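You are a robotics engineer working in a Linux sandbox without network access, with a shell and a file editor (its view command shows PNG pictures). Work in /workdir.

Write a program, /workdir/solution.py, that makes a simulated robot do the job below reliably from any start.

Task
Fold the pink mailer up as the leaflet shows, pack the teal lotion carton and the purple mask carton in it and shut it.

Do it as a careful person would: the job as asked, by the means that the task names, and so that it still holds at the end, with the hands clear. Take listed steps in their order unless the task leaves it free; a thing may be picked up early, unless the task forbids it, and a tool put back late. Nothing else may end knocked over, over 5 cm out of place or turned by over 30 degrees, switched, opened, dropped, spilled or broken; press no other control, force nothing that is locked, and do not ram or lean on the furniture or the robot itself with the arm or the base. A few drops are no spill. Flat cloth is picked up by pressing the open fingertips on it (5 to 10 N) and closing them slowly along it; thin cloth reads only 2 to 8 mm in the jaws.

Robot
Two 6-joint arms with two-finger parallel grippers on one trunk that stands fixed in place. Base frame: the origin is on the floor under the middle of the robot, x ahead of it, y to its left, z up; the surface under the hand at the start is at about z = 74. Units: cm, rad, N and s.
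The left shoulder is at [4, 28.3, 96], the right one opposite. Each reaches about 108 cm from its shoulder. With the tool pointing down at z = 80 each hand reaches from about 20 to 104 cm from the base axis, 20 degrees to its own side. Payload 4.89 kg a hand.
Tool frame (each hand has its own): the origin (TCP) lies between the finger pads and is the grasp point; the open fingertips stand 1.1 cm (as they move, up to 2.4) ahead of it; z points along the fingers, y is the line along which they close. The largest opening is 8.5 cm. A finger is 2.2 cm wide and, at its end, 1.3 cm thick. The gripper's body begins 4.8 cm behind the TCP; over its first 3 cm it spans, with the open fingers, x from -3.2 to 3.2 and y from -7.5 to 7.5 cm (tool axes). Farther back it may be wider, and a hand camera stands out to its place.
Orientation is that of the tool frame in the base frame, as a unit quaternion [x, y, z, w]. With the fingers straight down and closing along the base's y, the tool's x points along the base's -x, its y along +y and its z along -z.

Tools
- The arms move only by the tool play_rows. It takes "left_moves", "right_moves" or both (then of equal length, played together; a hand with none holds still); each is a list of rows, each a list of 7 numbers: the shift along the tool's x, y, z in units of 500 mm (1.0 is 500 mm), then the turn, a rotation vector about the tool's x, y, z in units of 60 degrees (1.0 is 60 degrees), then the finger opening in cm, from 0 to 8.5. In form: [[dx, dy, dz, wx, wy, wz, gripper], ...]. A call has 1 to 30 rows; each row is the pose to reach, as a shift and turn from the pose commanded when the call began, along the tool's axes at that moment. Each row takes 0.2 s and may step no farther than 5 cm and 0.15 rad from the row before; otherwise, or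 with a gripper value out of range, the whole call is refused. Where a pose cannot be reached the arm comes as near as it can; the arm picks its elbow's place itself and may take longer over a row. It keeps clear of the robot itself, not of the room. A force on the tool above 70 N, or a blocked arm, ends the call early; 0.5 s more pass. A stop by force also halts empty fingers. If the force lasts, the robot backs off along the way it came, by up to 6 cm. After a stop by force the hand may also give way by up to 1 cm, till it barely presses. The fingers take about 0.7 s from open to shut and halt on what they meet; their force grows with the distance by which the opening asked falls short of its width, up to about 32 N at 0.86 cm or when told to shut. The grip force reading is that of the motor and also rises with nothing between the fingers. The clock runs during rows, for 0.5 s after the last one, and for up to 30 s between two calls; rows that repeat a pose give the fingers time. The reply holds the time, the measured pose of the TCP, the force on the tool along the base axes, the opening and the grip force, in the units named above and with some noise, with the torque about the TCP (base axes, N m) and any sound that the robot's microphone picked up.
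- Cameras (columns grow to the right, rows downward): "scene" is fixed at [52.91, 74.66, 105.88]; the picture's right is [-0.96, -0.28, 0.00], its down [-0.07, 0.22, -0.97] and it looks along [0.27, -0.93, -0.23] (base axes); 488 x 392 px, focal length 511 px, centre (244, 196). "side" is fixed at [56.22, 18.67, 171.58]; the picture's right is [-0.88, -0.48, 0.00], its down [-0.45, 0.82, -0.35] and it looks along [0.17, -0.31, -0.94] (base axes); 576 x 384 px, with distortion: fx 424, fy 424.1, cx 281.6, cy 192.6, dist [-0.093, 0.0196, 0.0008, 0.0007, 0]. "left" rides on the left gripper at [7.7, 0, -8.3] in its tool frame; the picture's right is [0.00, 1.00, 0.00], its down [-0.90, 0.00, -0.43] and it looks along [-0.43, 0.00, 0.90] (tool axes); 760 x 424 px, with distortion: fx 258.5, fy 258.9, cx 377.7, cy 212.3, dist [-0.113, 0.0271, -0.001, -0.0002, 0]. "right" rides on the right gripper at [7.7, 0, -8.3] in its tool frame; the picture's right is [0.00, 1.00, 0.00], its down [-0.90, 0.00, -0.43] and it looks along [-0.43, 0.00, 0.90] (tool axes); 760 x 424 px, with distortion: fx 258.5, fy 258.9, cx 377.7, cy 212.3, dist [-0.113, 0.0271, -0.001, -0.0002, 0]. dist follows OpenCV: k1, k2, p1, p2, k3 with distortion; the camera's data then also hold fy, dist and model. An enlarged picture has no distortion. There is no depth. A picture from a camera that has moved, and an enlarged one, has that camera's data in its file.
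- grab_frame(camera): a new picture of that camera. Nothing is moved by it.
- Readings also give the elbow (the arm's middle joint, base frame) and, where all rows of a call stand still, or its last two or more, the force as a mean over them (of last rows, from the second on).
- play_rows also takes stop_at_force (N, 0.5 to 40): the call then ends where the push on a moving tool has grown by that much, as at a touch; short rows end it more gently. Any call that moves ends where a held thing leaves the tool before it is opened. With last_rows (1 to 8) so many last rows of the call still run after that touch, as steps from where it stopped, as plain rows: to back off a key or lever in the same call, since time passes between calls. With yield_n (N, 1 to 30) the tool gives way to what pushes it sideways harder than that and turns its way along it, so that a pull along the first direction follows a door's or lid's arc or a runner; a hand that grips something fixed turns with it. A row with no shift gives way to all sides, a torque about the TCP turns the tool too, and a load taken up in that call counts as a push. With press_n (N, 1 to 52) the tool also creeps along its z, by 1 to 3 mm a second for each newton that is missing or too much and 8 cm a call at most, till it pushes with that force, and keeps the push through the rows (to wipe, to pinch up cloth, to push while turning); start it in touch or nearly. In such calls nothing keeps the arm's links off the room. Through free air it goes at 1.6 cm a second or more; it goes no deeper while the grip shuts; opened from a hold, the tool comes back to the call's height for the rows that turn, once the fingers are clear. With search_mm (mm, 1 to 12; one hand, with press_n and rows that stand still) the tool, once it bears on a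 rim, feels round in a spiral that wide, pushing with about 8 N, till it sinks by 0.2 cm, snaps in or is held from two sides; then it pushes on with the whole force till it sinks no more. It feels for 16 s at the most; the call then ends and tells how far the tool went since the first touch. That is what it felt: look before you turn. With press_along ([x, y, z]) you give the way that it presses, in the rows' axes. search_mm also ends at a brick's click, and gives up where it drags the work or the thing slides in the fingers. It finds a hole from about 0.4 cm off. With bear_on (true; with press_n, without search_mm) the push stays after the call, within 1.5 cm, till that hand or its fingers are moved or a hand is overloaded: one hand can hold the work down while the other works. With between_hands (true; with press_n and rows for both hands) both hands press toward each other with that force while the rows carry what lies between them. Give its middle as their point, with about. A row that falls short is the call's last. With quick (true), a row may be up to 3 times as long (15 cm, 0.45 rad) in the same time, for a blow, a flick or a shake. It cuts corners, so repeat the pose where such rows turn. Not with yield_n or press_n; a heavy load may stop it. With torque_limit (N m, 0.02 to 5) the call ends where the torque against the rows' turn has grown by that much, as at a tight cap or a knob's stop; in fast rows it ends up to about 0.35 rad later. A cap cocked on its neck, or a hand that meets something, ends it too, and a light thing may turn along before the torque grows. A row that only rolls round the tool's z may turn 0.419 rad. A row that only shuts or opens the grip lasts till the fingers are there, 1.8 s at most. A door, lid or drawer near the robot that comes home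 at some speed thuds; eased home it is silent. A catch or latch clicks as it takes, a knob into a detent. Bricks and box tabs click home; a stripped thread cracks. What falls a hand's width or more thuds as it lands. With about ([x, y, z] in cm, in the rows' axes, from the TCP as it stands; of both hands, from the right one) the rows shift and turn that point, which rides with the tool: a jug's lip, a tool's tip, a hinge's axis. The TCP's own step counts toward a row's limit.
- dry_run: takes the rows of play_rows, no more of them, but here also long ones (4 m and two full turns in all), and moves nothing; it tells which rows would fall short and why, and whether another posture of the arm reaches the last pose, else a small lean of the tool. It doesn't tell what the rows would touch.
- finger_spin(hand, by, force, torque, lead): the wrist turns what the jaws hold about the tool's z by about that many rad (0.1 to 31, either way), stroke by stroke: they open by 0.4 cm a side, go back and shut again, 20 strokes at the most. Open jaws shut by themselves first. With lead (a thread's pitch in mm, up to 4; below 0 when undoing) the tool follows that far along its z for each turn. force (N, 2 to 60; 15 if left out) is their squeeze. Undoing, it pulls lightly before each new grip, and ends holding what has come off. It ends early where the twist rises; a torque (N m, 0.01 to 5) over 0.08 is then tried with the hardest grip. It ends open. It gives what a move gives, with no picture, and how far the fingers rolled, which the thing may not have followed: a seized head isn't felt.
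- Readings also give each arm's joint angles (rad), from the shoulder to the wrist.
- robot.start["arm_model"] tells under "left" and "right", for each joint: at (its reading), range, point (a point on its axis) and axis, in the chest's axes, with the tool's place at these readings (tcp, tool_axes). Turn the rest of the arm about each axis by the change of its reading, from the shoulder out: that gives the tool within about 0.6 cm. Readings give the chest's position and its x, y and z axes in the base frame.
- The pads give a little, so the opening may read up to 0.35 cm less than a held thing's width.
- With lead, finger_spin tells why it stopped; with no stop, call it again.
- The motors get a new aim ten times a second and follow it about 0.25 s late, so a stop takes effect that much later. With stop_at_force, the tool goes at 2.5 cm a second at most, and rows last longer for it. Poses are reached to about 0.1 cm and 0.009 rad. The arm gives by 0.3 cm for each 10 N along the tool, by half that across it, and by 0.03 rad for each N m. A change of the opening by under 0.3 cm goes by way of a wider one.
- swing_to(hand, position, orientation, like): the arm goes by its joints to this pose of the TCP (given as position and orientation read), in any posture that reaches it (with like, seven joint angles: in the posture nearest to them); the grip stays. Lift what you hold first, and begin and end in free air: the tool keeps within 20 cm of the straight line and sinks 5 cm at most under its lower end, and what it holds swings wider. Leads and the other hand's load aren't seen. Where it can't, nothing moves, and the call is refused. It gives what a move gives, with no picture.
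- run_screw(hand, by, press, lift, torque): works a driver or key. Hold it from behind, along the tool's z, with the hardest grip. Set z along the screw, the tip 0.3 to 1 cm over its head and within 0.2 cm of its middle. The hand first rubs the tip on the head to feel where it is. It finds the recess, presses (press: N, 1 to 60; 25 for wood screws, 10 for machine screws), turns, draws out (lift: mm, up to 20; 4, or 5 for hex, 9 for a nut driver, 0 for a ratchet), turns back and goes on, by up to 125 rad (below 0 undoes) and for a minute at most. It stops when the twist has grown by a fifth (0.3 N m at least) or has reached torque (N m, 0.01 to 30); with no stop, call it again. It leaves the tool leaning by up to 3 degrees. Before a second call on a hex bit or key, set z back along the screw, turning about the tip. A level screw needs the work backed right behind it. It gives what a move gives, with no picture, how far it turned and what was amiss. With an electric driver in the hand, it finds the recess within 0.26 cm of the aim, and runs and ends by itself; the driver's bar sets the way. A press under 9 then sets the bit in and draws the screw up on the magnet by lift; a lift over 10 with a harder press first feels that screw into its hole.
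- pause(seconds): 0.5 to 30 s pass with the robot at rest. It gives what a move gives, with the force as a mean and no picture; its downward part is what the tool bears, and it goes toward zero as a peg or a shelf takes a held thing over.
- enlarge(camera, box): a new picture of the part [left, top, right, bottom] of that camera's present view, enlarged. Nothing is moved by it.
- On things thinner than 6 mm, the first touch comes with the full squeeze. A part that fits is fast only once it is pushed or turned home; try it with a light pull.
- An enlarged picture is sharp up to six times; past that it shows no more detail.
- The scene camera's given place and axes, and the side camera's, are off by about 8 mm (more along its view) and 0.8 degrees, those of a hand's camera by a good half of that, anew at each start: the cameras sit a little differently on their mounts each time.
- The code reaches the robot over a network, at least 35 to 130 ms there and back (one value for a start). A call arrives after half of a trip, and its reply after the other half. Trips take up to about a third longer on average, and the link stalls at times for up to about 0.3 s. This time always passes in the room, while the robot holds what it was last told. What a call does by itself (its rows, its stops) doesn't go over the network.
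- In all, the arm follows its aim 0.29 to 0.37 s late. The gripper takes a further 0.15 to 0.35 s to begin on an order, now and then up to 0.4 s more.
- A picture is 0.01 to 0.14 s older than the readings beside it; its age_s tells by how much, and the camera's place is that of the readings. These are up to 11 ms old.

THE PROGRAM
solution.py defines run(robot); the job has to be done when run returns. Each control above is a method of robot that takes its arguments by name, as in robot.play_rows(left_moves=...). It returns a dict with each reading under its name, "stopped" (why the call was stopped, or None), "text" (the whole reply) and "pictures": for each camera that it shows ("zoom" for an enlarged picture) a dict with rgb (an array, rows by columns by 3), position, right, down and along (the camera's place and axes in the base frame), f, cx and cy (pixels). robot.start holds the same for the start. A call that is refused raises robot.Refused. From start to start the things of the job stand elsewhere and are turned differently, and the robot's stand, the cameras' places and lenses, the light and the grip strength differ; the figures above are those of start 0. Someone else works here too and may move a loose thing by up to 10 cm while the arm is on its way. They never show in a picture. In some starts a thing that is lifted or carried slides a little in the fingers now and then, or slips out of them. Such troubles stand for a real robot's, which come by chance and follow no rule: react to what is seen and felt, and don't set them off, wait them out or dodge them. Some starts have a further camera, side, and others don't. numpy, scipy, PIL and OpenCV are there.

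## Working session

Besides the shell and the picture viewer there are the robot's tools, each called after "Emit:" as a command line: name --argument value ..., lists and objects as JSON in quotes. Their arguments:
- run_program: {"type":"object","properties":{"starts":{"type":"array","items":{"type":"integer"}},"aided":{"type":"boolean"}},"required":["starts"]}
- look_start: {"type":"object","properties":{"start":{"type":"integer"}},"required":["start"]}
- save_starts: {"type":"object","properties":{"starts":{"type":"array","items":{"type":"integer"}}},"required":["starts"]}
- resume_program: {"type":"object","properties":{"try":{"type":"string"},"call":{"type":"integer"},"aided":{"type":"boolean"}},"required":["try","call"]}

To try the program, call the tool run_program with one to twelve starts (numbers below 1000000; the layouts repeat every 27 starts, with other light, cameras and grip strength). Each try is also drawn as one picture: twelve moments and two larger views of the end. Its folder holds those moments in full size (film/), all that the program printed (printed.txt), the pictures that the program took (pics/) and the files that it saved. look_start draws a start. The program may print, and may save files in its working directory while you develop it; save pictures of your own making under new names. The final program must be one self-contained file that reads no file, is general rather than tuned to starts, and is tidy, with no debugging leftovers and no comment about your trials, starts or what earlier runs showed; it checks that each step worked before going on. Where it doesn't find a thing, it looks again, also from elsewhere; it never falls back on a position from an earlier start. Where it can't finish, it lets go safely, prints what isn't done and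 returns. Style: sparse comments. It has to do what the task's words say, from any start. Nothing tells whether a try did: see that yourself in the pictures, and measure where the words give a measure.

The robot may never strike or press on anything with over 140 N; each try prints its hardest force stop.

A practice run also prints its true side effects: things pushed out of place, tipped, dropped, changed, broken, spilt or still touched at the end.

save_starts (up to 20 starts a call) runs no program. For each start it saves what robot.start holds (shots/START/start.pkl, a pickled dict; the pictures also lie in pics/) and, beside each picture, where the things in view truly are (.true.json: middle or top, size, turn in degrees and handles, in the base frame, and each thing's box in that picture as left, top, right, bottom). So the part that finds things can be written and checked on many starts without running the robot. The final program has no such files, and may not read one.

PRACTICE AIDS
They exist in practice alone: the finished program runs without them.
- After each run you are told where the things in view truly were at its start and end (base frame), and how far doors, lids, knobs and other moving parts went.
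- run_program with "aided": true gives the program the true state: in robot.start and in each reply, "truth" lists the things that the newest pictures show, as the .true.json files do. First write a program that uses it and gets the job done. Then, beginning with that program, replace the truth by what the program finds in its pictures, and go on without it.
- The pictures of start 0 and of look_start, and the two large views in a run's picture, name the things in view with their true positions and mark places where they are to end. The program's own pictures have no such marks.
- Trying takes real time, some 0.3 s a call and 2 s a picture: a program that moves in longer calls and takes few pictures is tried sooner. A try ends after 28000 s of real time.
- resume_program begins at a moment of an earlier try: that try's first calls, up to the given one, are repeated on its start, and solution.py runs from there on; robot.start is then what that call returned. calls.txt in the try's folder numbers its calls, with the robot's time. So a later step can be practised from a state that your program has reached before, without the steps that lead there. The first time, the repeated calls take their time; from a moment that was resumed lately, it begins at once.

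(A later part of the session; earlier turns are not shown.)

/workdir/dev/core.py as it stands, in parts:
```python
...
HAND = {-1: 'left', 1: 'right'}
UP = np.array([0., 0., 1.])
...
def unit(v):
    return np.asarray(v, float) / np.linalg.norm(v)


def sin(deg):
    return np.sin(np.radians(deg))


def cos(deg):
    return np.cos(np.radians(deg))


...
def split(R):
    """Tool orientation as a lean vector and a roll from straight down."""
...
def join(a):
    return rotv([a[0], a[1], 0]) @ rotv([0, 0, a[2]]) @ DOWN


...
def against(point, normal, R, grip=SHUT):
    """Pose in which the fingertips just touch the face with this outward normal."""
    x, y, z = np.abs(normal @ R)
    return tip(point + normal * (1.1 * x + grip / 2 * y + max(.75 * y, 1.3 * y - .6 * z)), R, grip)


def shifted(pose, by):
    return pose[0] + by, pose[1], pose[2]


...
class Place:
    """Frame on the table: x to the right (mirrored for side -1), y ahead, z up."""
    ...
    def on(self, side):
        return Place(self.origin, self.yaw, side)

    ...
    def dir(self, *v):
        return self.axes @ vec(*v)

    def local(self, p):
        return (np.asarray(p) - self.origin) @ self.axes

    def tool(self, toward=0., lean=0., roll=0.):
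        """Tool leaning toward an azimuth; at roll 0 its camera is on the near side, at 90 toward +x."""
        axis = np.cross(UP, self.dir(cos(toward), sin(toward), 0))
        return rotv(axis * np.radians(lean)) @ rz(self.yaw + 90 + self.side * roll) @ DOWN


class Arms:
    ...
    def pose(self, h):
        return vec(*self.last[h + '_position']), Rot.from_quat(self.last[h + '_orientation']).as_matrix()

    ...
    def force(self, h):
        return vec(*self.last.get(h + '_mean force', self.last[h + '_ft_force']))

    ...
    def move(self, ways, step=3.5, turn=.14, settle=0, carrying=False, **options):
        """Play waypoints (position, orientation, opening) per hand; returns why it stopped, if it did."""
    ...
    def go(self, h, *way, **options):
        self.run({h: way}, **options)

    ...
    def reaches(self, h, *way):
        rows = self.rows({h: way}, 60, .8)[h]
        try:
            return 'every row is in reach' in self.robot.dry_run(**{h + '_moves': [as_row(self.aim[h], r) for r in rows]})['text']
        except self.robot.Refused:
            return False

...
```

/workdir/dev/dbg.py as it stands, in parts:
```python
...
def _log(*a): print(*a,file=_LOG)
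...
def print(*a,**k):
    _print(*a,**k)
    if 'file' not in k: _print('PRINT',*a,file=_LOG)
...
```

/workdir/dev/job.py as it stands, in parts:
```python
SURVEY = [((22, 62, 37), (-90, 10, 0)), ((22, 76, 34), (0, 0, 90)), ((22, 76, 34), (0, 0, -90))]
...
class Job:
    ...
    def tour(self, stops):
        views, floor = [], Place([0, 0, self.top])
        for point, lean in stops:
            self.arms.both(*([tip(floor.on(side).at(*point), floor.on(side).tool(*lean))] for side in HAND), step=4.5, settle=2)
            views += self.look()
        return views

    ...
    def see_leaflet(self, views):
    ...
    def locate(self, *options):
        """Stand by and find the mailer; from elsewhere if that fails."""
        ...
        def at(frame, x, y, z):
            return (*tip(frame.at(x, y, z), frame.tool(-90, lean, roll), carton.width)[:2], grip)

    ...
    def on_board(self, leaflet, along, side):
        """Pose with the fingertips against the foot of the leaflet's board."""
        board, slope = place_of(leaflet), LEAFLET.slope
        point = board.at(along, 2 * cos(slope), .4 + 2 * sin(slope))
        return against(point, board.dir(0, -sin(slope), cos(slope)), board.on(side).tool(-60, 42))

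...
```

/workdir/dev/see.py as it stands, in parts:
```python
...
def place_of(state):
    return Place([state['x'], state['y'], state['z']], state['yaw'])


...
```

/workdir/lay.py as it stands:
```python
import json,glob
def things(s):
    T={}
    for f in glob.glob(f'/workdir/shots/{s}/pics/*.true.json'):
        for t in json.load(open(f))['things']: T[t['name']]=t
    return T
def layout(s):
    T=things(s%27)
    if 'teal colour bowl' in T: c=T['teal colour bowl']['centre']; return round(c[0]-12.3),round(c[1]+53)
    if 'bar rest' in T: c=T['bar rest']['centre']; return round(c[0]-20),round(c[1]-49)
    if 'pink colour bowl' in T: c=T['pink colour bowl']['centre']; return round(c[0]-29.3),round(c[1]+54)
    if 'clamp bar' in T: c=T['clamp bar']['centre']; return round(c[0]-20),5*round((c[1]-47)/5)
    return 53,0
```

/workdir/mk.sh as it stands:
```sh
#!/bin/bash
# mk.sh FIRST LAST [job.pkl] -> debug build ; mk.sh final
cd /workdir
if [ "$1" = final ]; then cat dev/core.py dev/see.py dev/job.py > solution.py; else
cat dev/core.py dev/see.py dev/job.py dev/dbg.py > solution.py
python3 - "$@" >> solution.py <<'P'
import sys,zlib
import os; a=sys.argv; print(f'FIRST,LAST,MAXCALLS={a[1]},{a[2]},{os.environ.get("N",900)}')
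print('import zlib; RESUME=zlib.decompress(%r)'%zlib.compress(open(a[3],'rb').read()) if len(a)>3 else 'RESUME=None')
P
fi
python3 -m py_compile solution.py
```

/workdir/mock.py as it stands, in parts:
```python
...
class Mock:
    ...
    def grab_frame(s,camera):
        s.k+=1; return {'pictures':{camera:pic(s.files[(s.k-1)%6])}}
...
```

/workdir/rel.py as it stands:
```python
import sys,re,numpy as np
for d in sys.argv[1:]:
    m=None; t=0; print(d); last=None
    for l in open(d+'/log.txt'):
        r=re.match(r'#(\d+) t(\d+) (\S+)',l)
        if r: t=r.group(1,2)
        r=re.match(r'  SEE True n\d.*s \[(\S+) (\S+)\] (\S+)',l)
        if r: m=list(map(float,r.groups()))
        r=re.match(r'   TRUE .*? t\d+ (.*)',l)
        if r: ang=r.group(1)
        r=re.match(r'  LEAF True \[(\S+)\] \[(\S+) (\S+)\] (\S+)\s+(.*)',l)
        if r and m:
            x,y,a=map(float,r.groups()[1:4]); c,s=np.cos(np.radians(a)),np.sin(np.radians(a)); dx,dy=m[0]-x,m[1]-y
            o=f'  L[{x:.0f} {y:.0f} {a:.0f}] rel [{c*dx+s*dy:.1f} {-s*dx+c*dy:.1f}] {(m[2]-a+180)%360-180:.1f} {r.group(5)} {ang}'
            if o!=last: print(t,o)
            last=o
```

View /workdir/m.png

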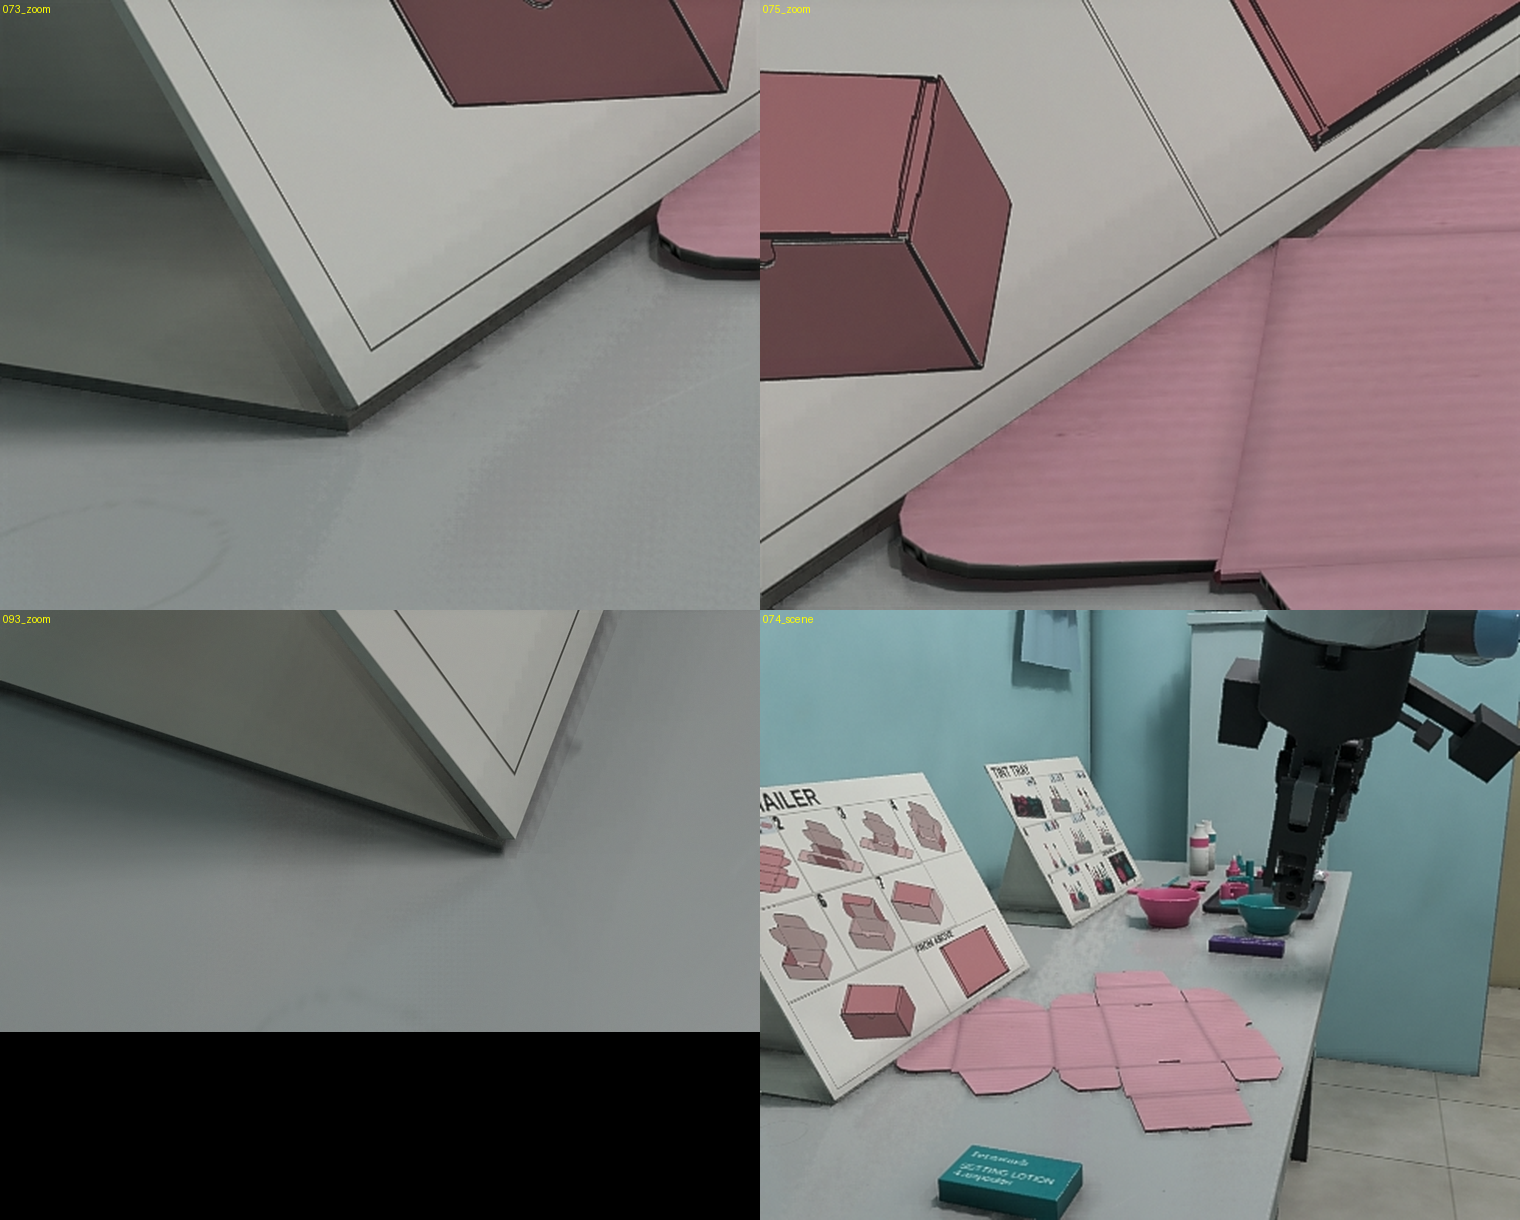

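```bash
cd /workdir
cat > dev/x3.py <<'E'

HOOKS = [(17, 4.85, 90), (17, -4.85, -90), (13.3, 7.7, 0), (13.3, -7.7, 0), (12.05, -10.2, -61), (12.95, 17.2, 0),
         (10.8, 19.45, 70), (7.32, 23.3, 0), (21.47, 3, 0), (21.47, -3, 0), (5, -11.27, -90), (11.7, 13.95, -40)]
def options(self, want):
    blank, board, (along, depth) = place_of(self.mailer), place_of(self.leaflet), self.catch()
    catch, out = board.at(along, 0, 0), []
    for frame in (blank.on(1), blank.on(-1)):
        for x, y, a in HOOKS:
            B, n = frame.at(x, y, 0), frame.dir(cos(a), sin(a), 0)
            if B[0] < self.edge + 1.5 or board.local(B)[1] > -10: continue
            for s in np.arange(-19, 19.1, 2):
                A = board.at(s, 0, 0); u = unit(A - B)
                off = np.degrees(np.arccos([u @ n, u @ board.dir(0, 1, 0)]))
                if off[0] < 24 and off[1] < 24:
                    d = np.cross(u, catch - B)[2]
                    out.append((want(d) - .1 * off.sum(), d, B, n, s, u))
    return sorted(out, key=lambda o: -o[0])
def tug(self, want):
    arms = self.arms
    for _, d, B, n, s, u in options(self, want)[:14:2]:
        side = -1 if (B + place_of(self.leaflet).at(s, 0, 0))[1] > 0 else 1
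        pusher, hand = HAND[side], HAND[-side]
        stop = next((p for p in (shifted(self.on_board(self.leaflet, s, side), -k * u) for k in (.5, 3, 6)) if arms.reaches(pusher, shifted(p, 8 * UP - 3 * u), p)), None)
        f = Place(B, np.degrees(np.arctan2(n[1], n[0])) - 90, -side)
        hook = against(f.at(0, 1.9, 0), UP, f.tool(-65, 24))
        if stop and arms.reaches(hand, shifted(hook, 9 * UP), hook): break
    else:
        raise SystemExit('no option')
    _log(f'  TUG d={d:.1f} B={B} n={n} s={s} u={u} pusher={pusher}')
    arms.go(pusher, shifted(stop, 9 * UP - 3 * u), shifted(stop, -2 * u), stop)
    arms.go(hand, shifted(hook, 9 * UP), shifted(hook, 1.5 * UP), settle=1)
    arms.go(hand, shifted(hook, -.35 * UP), step=.5, settle=1)
    base = arms.aim[hand]; out = []
    k = 0
    while k < 13:
        load = -arms.force(pusher) @ u
        k += 1.5 if load < 6 else .5
        why = arms.move({hand: [shifted(base, -k * u)]}, step=.4, settle=2)
        out.append(f"{k:.1f}:{-(arms.pose(hand)[0] - base[0]) @ u:.1f}/{arms.force(hand) @ u:.0f},{arms.force(hand)[2]:.0f}/{-arms.force(pusher) @ u:.0f}" + ('!' if why else ''))
        if why or np.linalg.norm(arms.force(hand)) > 52: break
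    _log('  PULL', ' '.join(out))
    self.robot.grab_frame(camera='scene')
    p = (*arms.pose(hand), 0)
    arms.move({hand: [shifted(p, .7 * u), shifted(p, u + 2 * UP), shifted(p, 12 * UP)]}, step=1.5)
    arms.move({pusher: [shifted(stop, -2 * u + UP), shifted(stop, -5 * u + 12 * UP)]})
def _fb(self):
    for k in range(4):
        if not self.catch(): raise SystemExit('FREE')
        tug(self, (lambda d: -abs(d)) if k == 0 else (lambda d: d * (-1) ** k))
        self.locate(); self.see_leaflet(self.views) or self.see_leaflet(self.tour(SURVEY[:1]))
    raise SystemExit('FREE' if not self.catch() else 'caught')
Job.free_blank = _fb
E
python3 - <<'P'
exec(open('/workdir/vt.py').read())
exec(open('/workdir/dev/job.py').read())
src=open('/workdir/dev/x3.py').read(); exec(src)
import pickle
L=pickle.load(open('leaflets.pkl','rb'))
for s in (0,4,6,13,14,17,18,21,22,23):
    T=things(s); m=T['pink mailer']; j=Job.__new__(Job); j.mailer=dict(x=m['centre'][0],y=m['centre'][1],z=74,yaw=m['yaw']); j.edge=layout(s)[0]; j.leaflet=L[s]
    print(s,np.round(j.catch(),1),end=' ')
    for w in (lambda d:-abs(d),lambda d:d,lambda d:-d):
        o=options(j,w)
        print(o and f"| d={o[0][1]:.0f} B=({o[0][2][0]:.0f},{o[0][2][1]:.0f}) s={o[0][4]:.0f}",end=' ')
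    print()
P
```

```text
0 [-2.7  3.8] | d=-12 B=(73,11) s=-15 | d=-12 B=(73,11) s=-15 | d=-16 B=(73,11) s=-19 
4 [-7.1  2.3] | d=8 B=(82,-15) s=1 | d=10 B=(82,-15) s=3 | d=8 B=(82,-15) s=1 
6 [6.9 1.7] | d=-11 B=(76,10) s=-5 | d=12 B=(73,-24) s=19 | d=-18 B=(76,10) s=-11 
13 [16.3  4.9] [] [] [] 
14 [1.4 3.7] [] [] [] 
17 [-13.8   7. ] [] [] [] 
18 [14.7  1.5] [] [] [] 
21 [13.1  0.8] [] [] [] 
22 [-5.6  6.1] | d=-13 B=(74,19) s=-19 | d=-13 B=(74,19) s=-19 | d=-13 B=(74,19) s=-19 
23 [-1.4  1.8] [] [] [] 
```

```bash
cd /workdir && python3 - <<'P'
s=open('dev/x3.py').read()
a=s.index('HOOKS'); b=s.index('def tug')
s=s[:a]+'''HOOKS = [(14.7, 6.5, 45, 65), (14.7, -6.6, -45, 65), (12.2, 12.1, 5, 55), (18.5, 6, 90, 22), (18.5, -6, -90, 22), (14.1, 17.2, 0, 22),
         (8.8, 21.5, 35, 55), (22.6, 3, 0, 22), (22.6, -3, 0, 22), (5, -12.4, -90, 22), (12.6, -11.2, -61, 22)]
def options(self, want):
    blank, board, (along, depth) = place_of(self.mailer), place_of(self.leaflet), self.catch()
    catch, out = board.at(along, 0, 0), []
    for frame in (blank.on(1), blank.on(-1)):
        for x, y, a, cone in HOOKS:
            B, n = frame.at(x, y, 0), frame.dir(cos(a), sin(a), 0)
            if B[0] < self.edge + 1.5 or board.local(B)[1] > -9: continue
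            for s in np.arange(-19, 19.1, 2):
                A = board.at(s, 0, 0); u = unit(A - B)
                off = np.degrees(np.arccos([u @ n, u @ board.dir(0, 1, 0)]))
                if off[0] < cone and off[1] < 26:
                    d = np.cross(u, catch - B)[2]
                    out.append((want(d) - .1 * off[1] - 2 * off[0] / cone + .3 * min(np.linalg.norm(A - B), 20), d, B, n, s, u))
    return sorted(out, key=lambda o: -o[0])
'''+s[b:]
s=s.replace('''np.degrees(np.arctan2(n[1], n[0])) - 90, -side)
        hook = against(f.at(0, 1.9, 0), UP, f.tool(-65, 24))''','''np.degrees(np.arctan2(u[1], u[0])) - 90, -side)
        hook = against(f.at(0, 1, 0), UP, f.tool(-70, 24))''')
open('dev/x3.py','w').write(s)
P
cat > t10.py <<'P'
exec(open('/workdir/vt.py').read())
exec(open('/workdir/dev/job.py').read())
src=open('/workdir/dev/x3.py').read(); exec(src)
import pickle
L=pickle.load(open('leaflets.pkl','rb'))
for s in (0,4,6,13,14,17,18,21,22,23):
    T=things(s); m=T['pink mailer']; j=Job.__new__(Job); j.mailer=dict(x=m['centre'][0],y=m['centre'][1],z=74,yaw=m['yaw']); j.edge=layout(s)[0]; j.leaflet=L[s]
    print(s,np.round(j.catch(),1),end=' ')
    for w in (lambda d:-abs(d),lambda d:d,lambda d:-d):
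        o=options(j,w)
        print(o and f"| d={o[0][1]:.0f} B=({o[0][2][0]:.0f},{o[0][2][1]:.0f}) s={o[0][4]:.0f}",end=' ')
    print()
P
python3 t10.py
```

```text
0 [-2.7  3.8] | d=-12 B=(76,10) s=-15 | d=19 B=(91,-15) s=17 | d=-16 B=(73,13) s=-19 
4 [-7.1  2.3] [] [] [] 
6 [6.9 1.7] | d=-7 B=(77,8) s=-1 | d=12 B=(75,-22) s=19 | d=-20 B=(77,8) s=-15 
13 [16.3  4.9] [] [] [] 
14 [1.4 3.7] [] [] [] 
17 [-13.8   7. ] [] [] [] 
18 [14.7  1.5] [] [] [] 
21 [13.1  0.8] [] [] [] 
22 [-5.6  6.1] | d=-13 B=(76,17) s=-19 | d=-13 B=(76,17) s=-19 | d=-13 B=(76,17) s=-19 
23 [-1.4  1.8] [] [] [] 
```

```bash
cd /workdir && python3 - <<'P'
exec(open('t10.py').read().split('for s in (0')[0])
for s in (17,13,0):
    T=things(s); m=T['pink mailer']; j=Job.__new__(Job); j.mailer=dict(x=m['centre'][0],y=m['centre'][1],z=74,yaw=m['yaw']); j.edge=layout(s)[0]; j.leaflet=L[s]
    print(j.mailer,j.leaflet)
    b=place_of(j.mailer); print(b.at(18.5,6,0),b.on(-1).at(18.5,6,0),b.dir(0,1,0))
P
```

```text
{'x': 79.0, 'y': 14.4, 'z': 74, 'yaw': -81.0} {'x': 95.94688916430458, 'y': -0.27800841242296115, 'z': 74, 'yaw': -102.87248948069141}
[87.82 -2.93 74.  ] [82.03 33.61 74.  ] [0.99 0.16 0.  ]
{'x': 77.7, 'y': 0.1, 'z': 74, 'yaw': -127.0} {'x': 97.38710124484776, 'y': 10.041067374620308, 'z': 74, 'yaw': -89.28911697609003}
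[ 71.36 -18.29  74.  ] [93.63 11.26 74.  ] [ 0.8 -0.6  0. ]
{'x': 77.7, 'y': -6.1, 'z': 74, 'yaw': -59.0} {'x': 99.74758241056986, 'y': -0.30805117944395133, 'z': 74, 'yaw': -88.92422132796655}
[ 92.37 -18.87  74.  ] [73.31 12.85 74.  ] [0.86 0.52 0.  ]
```

```bash
cd /workdir && python3 rel.py runs/044_start17 runs/044_start22 runs/044_start4 runs/044_start13 runs/044_start0 | cut -c1-110; grep -E "pull_free|pinch" runs/044_start17/log.txt | sed -E 's/([0-9])\. /\1 /g; s/ +/ /g' | cut -c1-150 | head -14
```

```text
runs/044_start17
('10', '33')   L[95 -0 -102] rel [-11.0 -19.1] 21.2 [-13.9   7.7] L=-1
('21', '52')   L[85 1 -99] rel [-10.8 -19.2] 21.5 [-13.8   7.6] L=-2 lo=-2
('24', '56')   L[85 1 -99] rel [-10.9 -19.1] 21.4 [-13.9   7.7] L=-2
('35', '71')   L[84 1 -99] rel [-10.7 -19.2] 21.5 [-13.7   7.6] L=-2 lo=-2
('53', '112')   L[86 1 -98] rel [-11.0 -19.1] 21.1 [-13.9   7.7] L=-2 rfe=1
('64', '127')   L[84 1 -99] rel [-10.4 -19.2] 22.4 [-13.7   7.5] L=-1 rfe=1 lo=-2 li=1
('72', '150')   L[84 1 -98] rel [-11.0 -19.1] 21.2 [-13.9   7.7] L=-1 rfe=1 lo=-2 lw=1
('86', '169')   L[84 1 -98] rel [-11.0 -19.1] 21.1 [-13.9   7.7] L=-2 rfe=1 lo=-1 lw=1
('100', '188')   L[84 1 -98] rel [-10.9 -19.1] 21.3 [-13.8   7.7] L=-2 T=1 rfe=1 lo=-1 lw=1 rw=1
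('105', '194')   L[84 1 -98] rel [-11.0 -19.2] 21.2 [-13.9   7.6] L=-2 T=1 rfe=1 lo=-1 lw=1 rw=1
('119', '213')   L[84 1 -97] rel [-11.0 -19.1] 21.1 [-13.9   7.7] L=-2 T=1 rfe=1 lo=-1 lw=1 rw=1
('133', '232')   L[84 1 -97] rel [-11.0 -19.1] 21.1 [-13.9   7.7] L=-2 T=1 rfe=1 lo=-1 rw=1
('147', '251')   L[84 1 -97] rel [-11.0 -19.2] 21.1 [-13.9   7.6] L=-2 T=1 rfe=1 lo=-1 rw=1
('175', '289')   L[84 1 -97] rel [-11.0 -19.2] 21.0 [-13.9   7.6] L=-2 T=2 rfe=1 lo=-1 rw=1
('180', '295')   L[84 1 -97] rel [-11.1 -19.2] 21.0 [-13.9   7.6] L=-2 T=2 rfe=1 lo=-1 rw=1
('194', '314')   L[84 1 -97] rel [-11.0 -19.2] 21.1 [-13.9   7.6] L=-2 T=2 rfe=1 lo=-1 rw=1
('208', '333')   L[84 1 -97] rel [-11.0 -19.2] 21.0 [-13.9   7.6] L=-2 T=2 rfe=1 lo=-1 rw=1
('222', '352')   L[84 1 -97] rel [-11.1 -19.2] 21.0 [-13.9   7.7] L=-2 T=2 lo=-1 rw=1
('236', '372')   L[84 1 -97] rel [-11.1 -19.2] 20.9 [-13.9   7.6] L=-2 T=2 lo=-1 rw=1
('255', '396')   L[84 1 -98] rel [-11.1 -19.2] 21.0 [-13.9   7.6] L=-2 T=2 lo=-1 rw=1
('269', '416')   L[84 1 -97] rel [-11.1 -19.2] 20.9 [-13.9   7.6] L=-2 T=2 lo=-1
('297', '455')   L[84 1 -97] rel [-11.2 -19.2] 20.6 [-13.9   7.6] L=-2 T=2 lo=-1 rw=1
('311', '474')   L[84 1 -97] rel [-11.2 -19.2] 20.6 [-14.    7.6] L=-2 T=2 lo=-1 rw=1
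('325', '494')   L[84 1 -97] rel [-11.3 -19.2] 20.3 [-14.    7.6] L=-2 T=2 lo=-1
runs/044_start22
('19', '42')   L[103 -3 -96] rel [-0.0 -19.1] 26.8 [-6.1  7.2] ro=-1
('46', '81')   L[105 -7 -93] rel [0.7 -19.6] 27.9 [-5.7  6.6] lfe=1
('52', '93')   L[106 -8 -87] rel [0.5 -19.8] 27.0 [-5.7  6.5] lfe=1
('63', '112')   L[102 -8 -88] rel [0.4 -20.4] 26.6 [-5.8  6. ] rfe=1 lfe=1 ro=-1
('66', '116')   L[105 -8 -88] rel [0.5 -20.5] 26.1 [-5.6  5.9] lfe=1 ro=-1
('74', '127')   L[107 -8 -88] rel [0.6 -20.8] 26.1 [-5.7  5.6] ro=-1
('86', '148')   L[105 -9 -88] rel [0.7 -20.8] 25.7 [-5.5  5.6] rfe=1 lfe=1
('91', '153')   L[107 -9 -87] rel [0.5 -20.9] 25.5 [-5.6  5.6] rfe=1 lfe=1 ro=-1
('102', '173')   L[104 -9 -89] rel [0.5 -21.3] 25.1 [-5.8  5.2] lfe=1 ro=-1
('105', '177')   L[107 -9 -87] rel [0.8 -21.5] 24.6 [-5.5  5. ] lfe=1 ro=-1
('117', '198')   L[104 -10 -91] rel [0.6 -22.4] 23.9 [-5.9  4.2] lfe=1 ro=-1
('120', '202')   L[106 -10 -89] rel [0.7 -22.2] 22.9 [-5.6  4.4] lfe=1
('132', '224')   L[102 -10 -87] rel [-0.2 -22.6] 21.6 [-6.   4.1] rfe=1 lfe=1 lbe=1
('135', '228')   L[103 -10 -88] rel [0.0 -22.5] 21.3 [-5.7  4.3] rfe=1 lfe=1 lbe=1
('143', '239')   L[107 -10 -88] rel [0.1 -22.5] 21.4 [-5.7  4.3] rfe=1 lfe=1 lbe=1
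('155', '260')   L[104 -10 -88] rel [-0.2 -22.6] 21.4 [-6.   4.2] rfe=1 lfe=1 lbe=1
('158', '264')   L[107 -10 -89] rel [0.2 -22.5] 21.2 [-5.6  4.3] rfe=1 lfe=1 lbe=1
('163', '270')   L[107 -10 -88] rel [0.3 -22.5] 21.3 [-5.5  4.2] rfe=1 lfe=1 lbe=1
('175', '291')   L[105 -10 -89] rel [-0.0 -22.8] 21.5 [-5.7  4. ] lfe=1 lbe=1
('178', '295')   L[107 -10 -88] rel [0.2 -22.5] 20.9 [-5.5  4.3] lfe=1 lbe=1
('190', '317')   L[105 -10 -88] rel [0.1 -22.7] 21.5 [-5.6  4.1] rfe=1 lfe=1 lbe=1
('193', '321')   L[107 -10 -88] rel [0.3 -22.5] 20.9 [-5.4  4.3] rfe=1 lfe=1 lbe=1
('205', '342')   L[105 -10 -88] rel [0.1 -22.7] 21.3 [-5.6  4.1] rfe=1 lfe=1 lbe=1
('208', '346')   L[107 -10 -88] rel [0.3 -22.4] 20.6 [-5.4  4.4] rfe=1 lfe=1 lbe=1
('220', '368')   L[105 -10 -89] rel [0.2 -22.7] 21.3 [-5.4  4.1] rfe=1 lfe=1 lbe=1
('223', '372')   L[107 -10 -88] rel [0.4 -22.6] 20.8 [-5.2  4.3] lfe=1 lbe=1
('235', '394')   L[104 -10 -88] rel [0.1 -22.6] 20.8 [-5.5  4.2] rfe=1 lfe=1 lbe=1
('238', '398')   L[107 -10 -88] rel [0.5 -22.5] 20.6 [-5.1  4.3] lfe=1 lbe=1
('243', '404')   L[107 -10 -88] rel [0.5 -22.5] 20.7 [-5.1  4.3] lfe=1 lbe=1
('255', '425')   L[103 -11 -89] rel [0.3 -22.6] 20.8 [-5.3  4.2] rfe=1 lfe=1 lbe=1
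('258', '429')   L[106 -11 -89] rel [0.5 -22.4] 20.4 [-5.1  4.4] rfe=1 lfe=1 lbe=1
('266', '440')   L[107 -11 -87] rel [0.5 -22.5] 20.5 [-5.1  4.3] lbe=1
('278', '462')   L[104 -11 -89] rel [0.4 -22.6] 20.8 [-5.1  4.2] rfe=1 lfe=1 lbe=1
('281', '466')   L[106 -11 -89] rel [0.7 -22.5] 20.6 [-4.9  4.3] lfe=1 lbe=1
('293', '488')   L[105 -11 -88] rel [0.6 -22.7] 21.0 [-5.   4.1] rfe=1 lfe=1 lbe=1
('296', '492')   L[107 -11 -87] rel [0.7 -22.5] 20.2 [-4.8  4.3] rfe=1 lfe=1 lbe=1
('308', '513')   L[104 -11 -89] rel [0.7 -22.6] 20.7 [-4.9  4.2] rfe=1 lfe=1 lbe=1
('311', '517')   L[106 -11 -89] rel [1.0 -22.5] 20.5 [-4.6  4.3] lfe=1 lbe=1
('316', '523')   L[107 -12 -88] rel [1.2 -22.7] 21.2 [-4.4  4.1] lfe=1 lbe=1
('328', '545')   L[102 -11 -88] rel [1.1 -22.6] 21.2 [-4.6  4.2] rfe=1 lfe=1 lbe=1
runs/044_start4
('10', '25')   L[93 -17 -88] rel [-12.7 -17.4] 66.9 [-6.6  4.1] F=1 rt=1 ri=1
('21', '42')   L[89 -16 -85] rel [-12.5 -17.1] 68.4 [-6.6  4.6] rfe=1 lfe=1
('31', '55')   L[88 -16 -84] rel [-12.2 -16.6] 68.8 [-6.3  5.1] 
('42', '70')   L[88 -16 -82] rel [-12.1 -16.7] 69.8 [-6.4  5. ] F=1 B=-1 rt=4
('52', '83')   L[88 -16 -81] rel [-11.4 -16.6] 71.3 [-6.1  5.2] F=1 B=-1 rt=4
('62', '98')   L[88 -16 -82] rel [-8.8 -16.5] 79.9 [-5.9  5.5] F=1 B=-1 rt=4
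('73', '114')   L[87 -15 -84] rel [-6.9 -16.3] 87.4 [-6.1  5.3] rfe=1 lfe=1 ro=1 rt=3 ri=2
('92', '152')   L[95 -15 -88] rel [-6.3 -16.1] 89.3 [-6.1  5.4] rfe=1 ro=1 rt=3 ri=2
('103', '169')   L[84 -15 -89] rel [-6.3 -16.1] 89.6 [-6.2  5.4] rt=15 ri=2
('114', '183')   L[83 -15 -89] rel [-6.0 -15.7] 89.3 [-5.8  5.8] rt=15 ri=2
('119', '188')   L[83 -15 -89] rel [-6.0 -15.7] 89.2 [-5.8  5.8] rt=15 ri=2
('130', '204')   L[84 -16 -89] rel [-6.3 -16.0] 89.6 [-6.2  5.5] rt=15 ri=6
('141', '218')   L[83 -15 -89] rel [-6.0 -15.7] 89.3 [-5.8  5.8] rt=15 ri=6
('152', '234')   L[84 -16 -89] rel [-6.3 -16.0] 89.6 [-6.2  5.5] rt=15 ri=6
('163', '248')   L[83 -15 -89] rel [-6.0 -15.8] 89.3 [-5.8  5.8] rt=15 ri=6
('173', '263')   L[83 -15 -89] rel [-6.0 -15.7] 89.3 [-5.8  5.8] rt=15 ri=6
('184', '278')   L[84 -16 -89] rel [-6.3 -16.0] 89.7 [-6.2  5.5] rt=15 ri=6
('195', '294')   L[83 -15 -89] rel [-6.1 -15.7] 89.2 [-5.8  5.8] rt=15 ri=6
('206', '309')   L[83 -16 -89] rel [-6.3 -16.0] 89.7 [-6.2  5.5] rt=15 ri=6
('217', '324')   L[83 -15 -89] rel [-6.0 -15.7] 89.2 [-5.8  5.8] rt=15 ri=6
('233', '345')   L[84 -16 -89] rel [-6.3 -16.0] 89.7 [-6.2  5.5] rt=15 ri=6
('244', '359')   L[83 -15 -89] rel [-6.0 -15.7] 89.3 [-5.8  5.8] rt=15 ri=6
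('255', '374')   L[83 -16 -89] rel [-6.3 -16.0] 89.6 [-6.2  5.5] rt=15 ri=6
('266', '388')   L[83 -15 -89] rel [-6.0 -15.7] 89.3 [-5.8  5.8] rt=15 ri=6
('276', '403')   L[83 -16 -89] rel [-6.1 -15.7] 89.2 [-5.8  5.8] rt=15 ri=6
('287', '418')   L[83 -16 -89] rel [-6.3 -16.0] 89.7 [-6.2  5.5] rt=15 ri=6
('298', '432')   L[83 -16 -89] rel [-6.0 -15.7] 89.3 [-5.8  5.8] rt=15 ri=6
('309', '447')   L[83 -16 -89] rel [-6.3 -16.0] 89.6 [-6.2  5.5] rt=15 ri=6
('320', '461')   L[83 -16 -89] rel [-6.0 -15.8] 89.3 [-5.8  5.8] rt=15 ri=6
('325', '467')   L[83 -16 -88] rel [-6.1 -15.7] 89.1 [-5.8  5.8] rt=15 ri=6
runs/044_start13
('10', '32')   L[97 10 -89] rel [9.9 -20.1] -36.9 [16.4  4.7] 
('21', '50')   L[86 5 -101] rel [10.5 -20.0] -34.8 [16.5  5.2] 
('32', '66')   L[86 5 -102] rel [10.9 -19.7] -34.2 [16.5  5.6] 
('42', '82')   L[86 5 -102] rel [11.1 -19.7] -33.7 [16.5  5.6] 
('53', '98')   L[87 5 -105] rel [11.6 -20.3] -31.7 [16.8  5.4] rbe=1 ro=1 rw=1
('64', '114')   L[87 5 -105] rel [11.3 -19.9] -32.8 [16.5  5.6] rbe=1 rw=1
('75', '131')   L[88 4 -108] rel [12.1 -20.4] -30.5 [16.8  5.5] rbe=1 ro=1 rw=1
('86', '146')   L[87 5 -107] rel [11.9 -19.9] -31.2 [16.7  5.9] T=2 rbe=1 rw=1
('96', '163')   L[87 5 -107] rel [12.2 -19.9] -30.4 [16.7  6. ] T=2 rbe=1 rw=1
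('101', '168')   L[87 5 -107] rel [12.2 -19.9] -30.3 [16.7  6. ] T=2 rbe=1 rw=1
('112', '183')   L[88 4 -108] rel [12.7 -19.9] -28.9 [16.7  6.1] rbe=1 rw=1
('123', '199')   L[88 4 -110] rel [13.2 -19.9] -27.8 [16.8  6.3] T=9 rbe=1 rw=1
('133', '214')   L[88 4 -110] rel [13.3 -19.8] -27.4 [16.8  6.4] T=8 rbe=1 lw=-1 rw=1
('144', '230')   L[89 4 -112] rel [14.1 -20.1] -25.0 [17.   6.4] rbe=1 rw=1
('166', '271')   L[95 4 -104] rel [13.4 -19.9] -27.3 [16.8  6.3] rbe=1
('177', '288')   L[87 4 -105] rel [13.4 -20.0] -27.1 [17.   6.3] L=1 T=6 rbe=1
('197', '325')   L[94 4 -99] rel [13.4 -20.0] -27.2 [16.9  6.3] L=1 T=6 rbe=1
('208', '342')   L[85 3 -102] rel [13.9 -19.9] -26.0 [17.   6.5] L=1 T=12 rbe=1
('228', '382')   L[92 4 -96] rel [14.0 -19.8] -26.2 [17.   6.6] T=12 rbe=1
('233', '387')   L[92 4 -97] rel [14.1 -19.6] -25.9 [17.   6.8] T=12 rbe=1
('244', '405')   L[86 2 -99] rel [13.9 -20.0] -25.8 [17.   6.4] T=12 rbe=1 rt=1
('263', '443')   L[92 2 -90] rel [13.8 -20.0] -26.5 [16.9  6.4] T=12 rbe=1
('274', '461')   L[84 1 -93] rel [13.9 -19.9] -26.1 [16.9  6.5] T=12 ro=-1 rt=1
('293', '500')   L[91 1 -85] rel [13.9 -19.9] -26.2 [16.9  6.5] T=12
('304', '517')   L[84 -0 -87] rel [14.1 -19.9] -25.7 [17.   6.6] T=12 ro=-2
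('307', '521')   L[84 0 -87] rel [14.3 -19.7] -25.4 [17.   6.8] T=12 ro=-2
('318', '537')   L[82 -1 -88] rel [14.1 -19.9] -25.5 [17.   6.6] L=1 T=12 rt=1
runs/044_start0
('10', '28')   L[100 -1 -89] rel [4.1 -22.5] 27.5 [-3.4  3.8] 
('21', '46')   L[93 -0 -89] rel [4.5 -22.5] 27.7 [-3.   3.8] 
('24', '51')   L[92 -0 -90] rel [4.4 -22.4] 27.8 [-3.2  3.8] 
('35', '67')   L[91 -0 -90] rel [4.6 -22.6] 27.5 [-2.9  3.7] 
('46', '82')   L[90 -1 -90] rel [4.5 -22.4] 27.5 [-3.   3.9] 
('57', '98')   L[90 -1 -90] rel [4.5 -22.5] 26.8 [-2.8  3.8] 
('68', '114')   L[90 -1 -91] rel [4.2 -22.4] 26.4 [-3.   3.9] 
('78', '130')   L[90 -1 -91] rel [4.0 -22.4] 25.7 [-3.  4.] 
('89', '146')   L[90 -1 -91] rel [4.1 -22.5] 25.5 [-2.8  3.9] 
('100', '161')   L[90 -1 -91] rel [3.8 -22.5] 25.1 [-3.  4.] 
('105', '167')   L[90 -1 -91] rel [3.6 -22.5] 24.7 [-3.  4.] lbe=1
('116', '183')   L[90 -1 -91] rel [3.7 -22.6] 24.4 [-2.8  4. ] lbe=1
('127', '199')   L[90 -1 -91] rel [3.4 -22.5] 23.9 [-3.1  4.1] 
('138', '216')   L[90 -1 -90] rel [3.2 -22.7] 23.1 [-2.9  4. ] lbe=1
('149', '233')   L[90 -1 -91] rel [3.0 -22.5] 23.0 [-3.2  4.1] 
('159', '250')   L[90 -1 -90] rel [1.7 -22.6] 20.1 [-3.8  4.3] lbe=1 lw=1
('170', '265')   L[90 -1 -91] rel [1.9 -22.5] 20.8 [-3.8  4.3] lfe=1 lbe=1 lw=1
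('181', '282')   L[90 -2 -91] rel [1.7 -22.6] 20.9 [-4.   4.2] lfe=1 lbe=1
('192', '299')   L[90 -2 -91] rel [1.7 -22.5] 21.3 [-4.   4.2] 
('197', '305')   L[90 -2 -90] rel [1.6 -22.6] 21.0 [-4.1  4.2] 
('208', '321')   L[90 -2 -91] rel [2.2 -22.4] 22.3 [-3.9  4.3] 
('219', '338')   L[90 -2 -91] rel [1.7 -22.6] 21.5 [-4.1  4.2] 
('230', '353')   L[90 -2 -92] rel [2.0 -22.4] 22.3 [-4.1  4.3] lbe=1
('241', '370')   L[89 -3 -92] rel [1.6 -22.5] 21.8 [-4.2  4.2] 
('251', '386')   L[89 -3 -92] rel [1.6 -22.5] 21.9 [-4.3  4.2] 
('262', '401')   L[89 -3 -93] rel [2.1 -22.3] 23.1 [-4.2  4.4] 
('273', '418')   L[89 -3 -92] rel [1.5 -22.5] 22.3 [-4.4  4.2] 
('284', '435')   L[89 -3 -94] rel [2.2 -22.2] 23.9 [-4.4  4.4] lt=1
('295', '451')   L[89 -3 -92] rel [1.4 -22.6] 22.6 [-4.7  4.1] 
('300', '458')   L[89 -3 -92] rel [1.3 -22.6] 22.8 [-4.8  4.1] 
('311', '474')   L[89 -3 -94] rel [2.1 -22.3] 24.4 [-4.6  4.2] 
('322', '490')   L[89 -3 -93] rel [1.4 -22.5] 23.1 [-4.8  4.1] 
#37 dry pull_free:912 right_moves every row is in reach
#38 t76 pull_free:914 r[51.4 17.8 86 ] lF[ 2 0 13.]g0.04 rF[0 0 1.]g4.05 | [66.3, 14.7, 74.3] -77 t0 L=-2 lo=-2 
#39 t82 pull_free:915 r[54 19.3 74 ] lF[ 4 0 14.]g0.04 rF[ 1 0 -1.]g4.05 | [66.3, 14.7, 74.3] -77 t0 L=-2 lo=-2 
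#40 t84 pinch:995 r[54 19.3 74.1] lF[ 3 1 14.]g0.04 rF[0 0 2.]g0.31 | [66.3, 14.7, 74.2] -77 t0 B=1 
#42 t90 pull_free:921 l[82.7 16 78.1] lF[-1 -0 0.]g0.04 rF[-0 -1 4.]g0.34 | [66.3, 14.7, 74.2] -77 t0 T=1 rw=1 
#43 t92 pull_free:923 l[84.7 15.8 78.3] lF[-1 1 1.]g0.04 rF[ 1 -0 3.]g0.28 | [66.3, 14.7, 74.2] -77 t0 L=-1 T=2 rw=1 
#44 t94 pull_free:923 l[86 15.5 78.5] lF[-30 4 7.]g0.04 rF[24 -3 2.]g0.28 | [67.3, 14.5, 74.3] -77 t1 L=-1 T=2 
#45 t96 pull_free:923 l[87 15.4 78.7] lF[-3 1 3.]g0.04 rF[ 1 -0 0.]g0.34 | [68.3, 14.2, 74.3] -77 t1 L=-1 T=2 rw=1 STOP stopped in row 6 (left hand): 
#46 t97 pull_free:923 l[87.1 15.3 78.7] lF[-4 1 2.]g0.04 rF[-2 2 1.]g0.27 | [68.4, 14.2, 74.3] -77 t1 L=-1 T=2 STOP stopped in row 5 (left hand): the 
#47 t99 pull_free:923 l[87.2 15.4 78.8] lF[-8 2 3.]g0.04 rF[-2 4 1.]g0.27 | [68.4, 14.2, 74.3] -77 t1 L=-1 T=2 rw=1 STOP stopped in row 5 (left hand):
#48 t101 pull_free:923 l[87.3 15.4 78.8] lF[-6 3 3.]g0.04 rF[-4 -0 3.]g0.27 | [68.4, 14.2, 74.3] -77 t1 F=1 L=-1 T=2 rw=1 STOP stopped in row 5 (left 
#49 t103 pull_free:924 l[84 17.8 93 ] lF[-0 -0 0.]g0.04 rF[-5 -0 2.]g0.32 | [68.4, 14.2, 74.2] -77 t1 L=-1 T=1 rfe=1 rw=1 
#52 t108 pull_free:926 r[52.1 16.9 88 ] lF[-0 -0 0.]g0.04 rF[-1 -1 0.]g4.00 | [68.4, 14.2, 74.3] -77 t1 L=-1 T=1 rfe=1 rw=1 
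#66 dry pull_free:912 right_moves every row is in reach
```

```bash
cd /workdir && sed -i 's/board.local(B)\[1\] > -9/board.local(B)[1] > -5/; s/off\[1\] < 26/off[1] < 33/; s/np.arange(-19, 19.1, 2)/np.arange(-20, 20.1, 2)/' dev/x3.py && python3 t10.py
```

```text
0 [-2.7  3.8] | d=-13 B=(76,10) s=-16 | d=20 B=(91,-15) s=18 | d=-17 B=(73,13) s=-20 
4 [-7.1  2.3] | d=9 B=(84,-15) s=2 | d=10 B=(84,-15) s=4 | d=9 B=(84,-15) s=2 
6 [6.9 1.7] | d=-6 B=(77,8) s=0 | d=13 B=(75,-22) s=20 | d=-20 B=(77,8) s=-16 
13 [16.3  4.9] | d=-12 B=(92,8) s=4 | d=-12 B=(92,8) s=4 | d=-14 B=(92,8) s=2 
14 [1.4 3.7] | d=7 B=(93,6) s=8 | d=19 B=(82,-7) s=20 | d=7 B=(93,6) s=8 
17 [-13.8   7. ] | d=9 B=(88,1) s=-4 | d=18 B=(88,-3) s=4 | d=9 B=(88,1) s=-4 
18 [14.7  1.5] [] [] [] 
21 [13.1  0.8] [] [] [] 
22 [-5.6  6.1] | d=-14 B=(76,17) s=-20 | d=17 B=(87,-10) s=12 | d=-14 B=(76,17) s=-20 
23 [-1.4  1.8] | d=15 B=(74,6) s=16 | d=19 B=(71,4) s=20 | d=-17 B=(96,26) s=-18 
```

```bash
cd /workdir && N=130 ./mk.sh 0 1 && cat dev/x3.py >> solution.py && python3 -m py_compile solution.py
```

```text
(no output)
```

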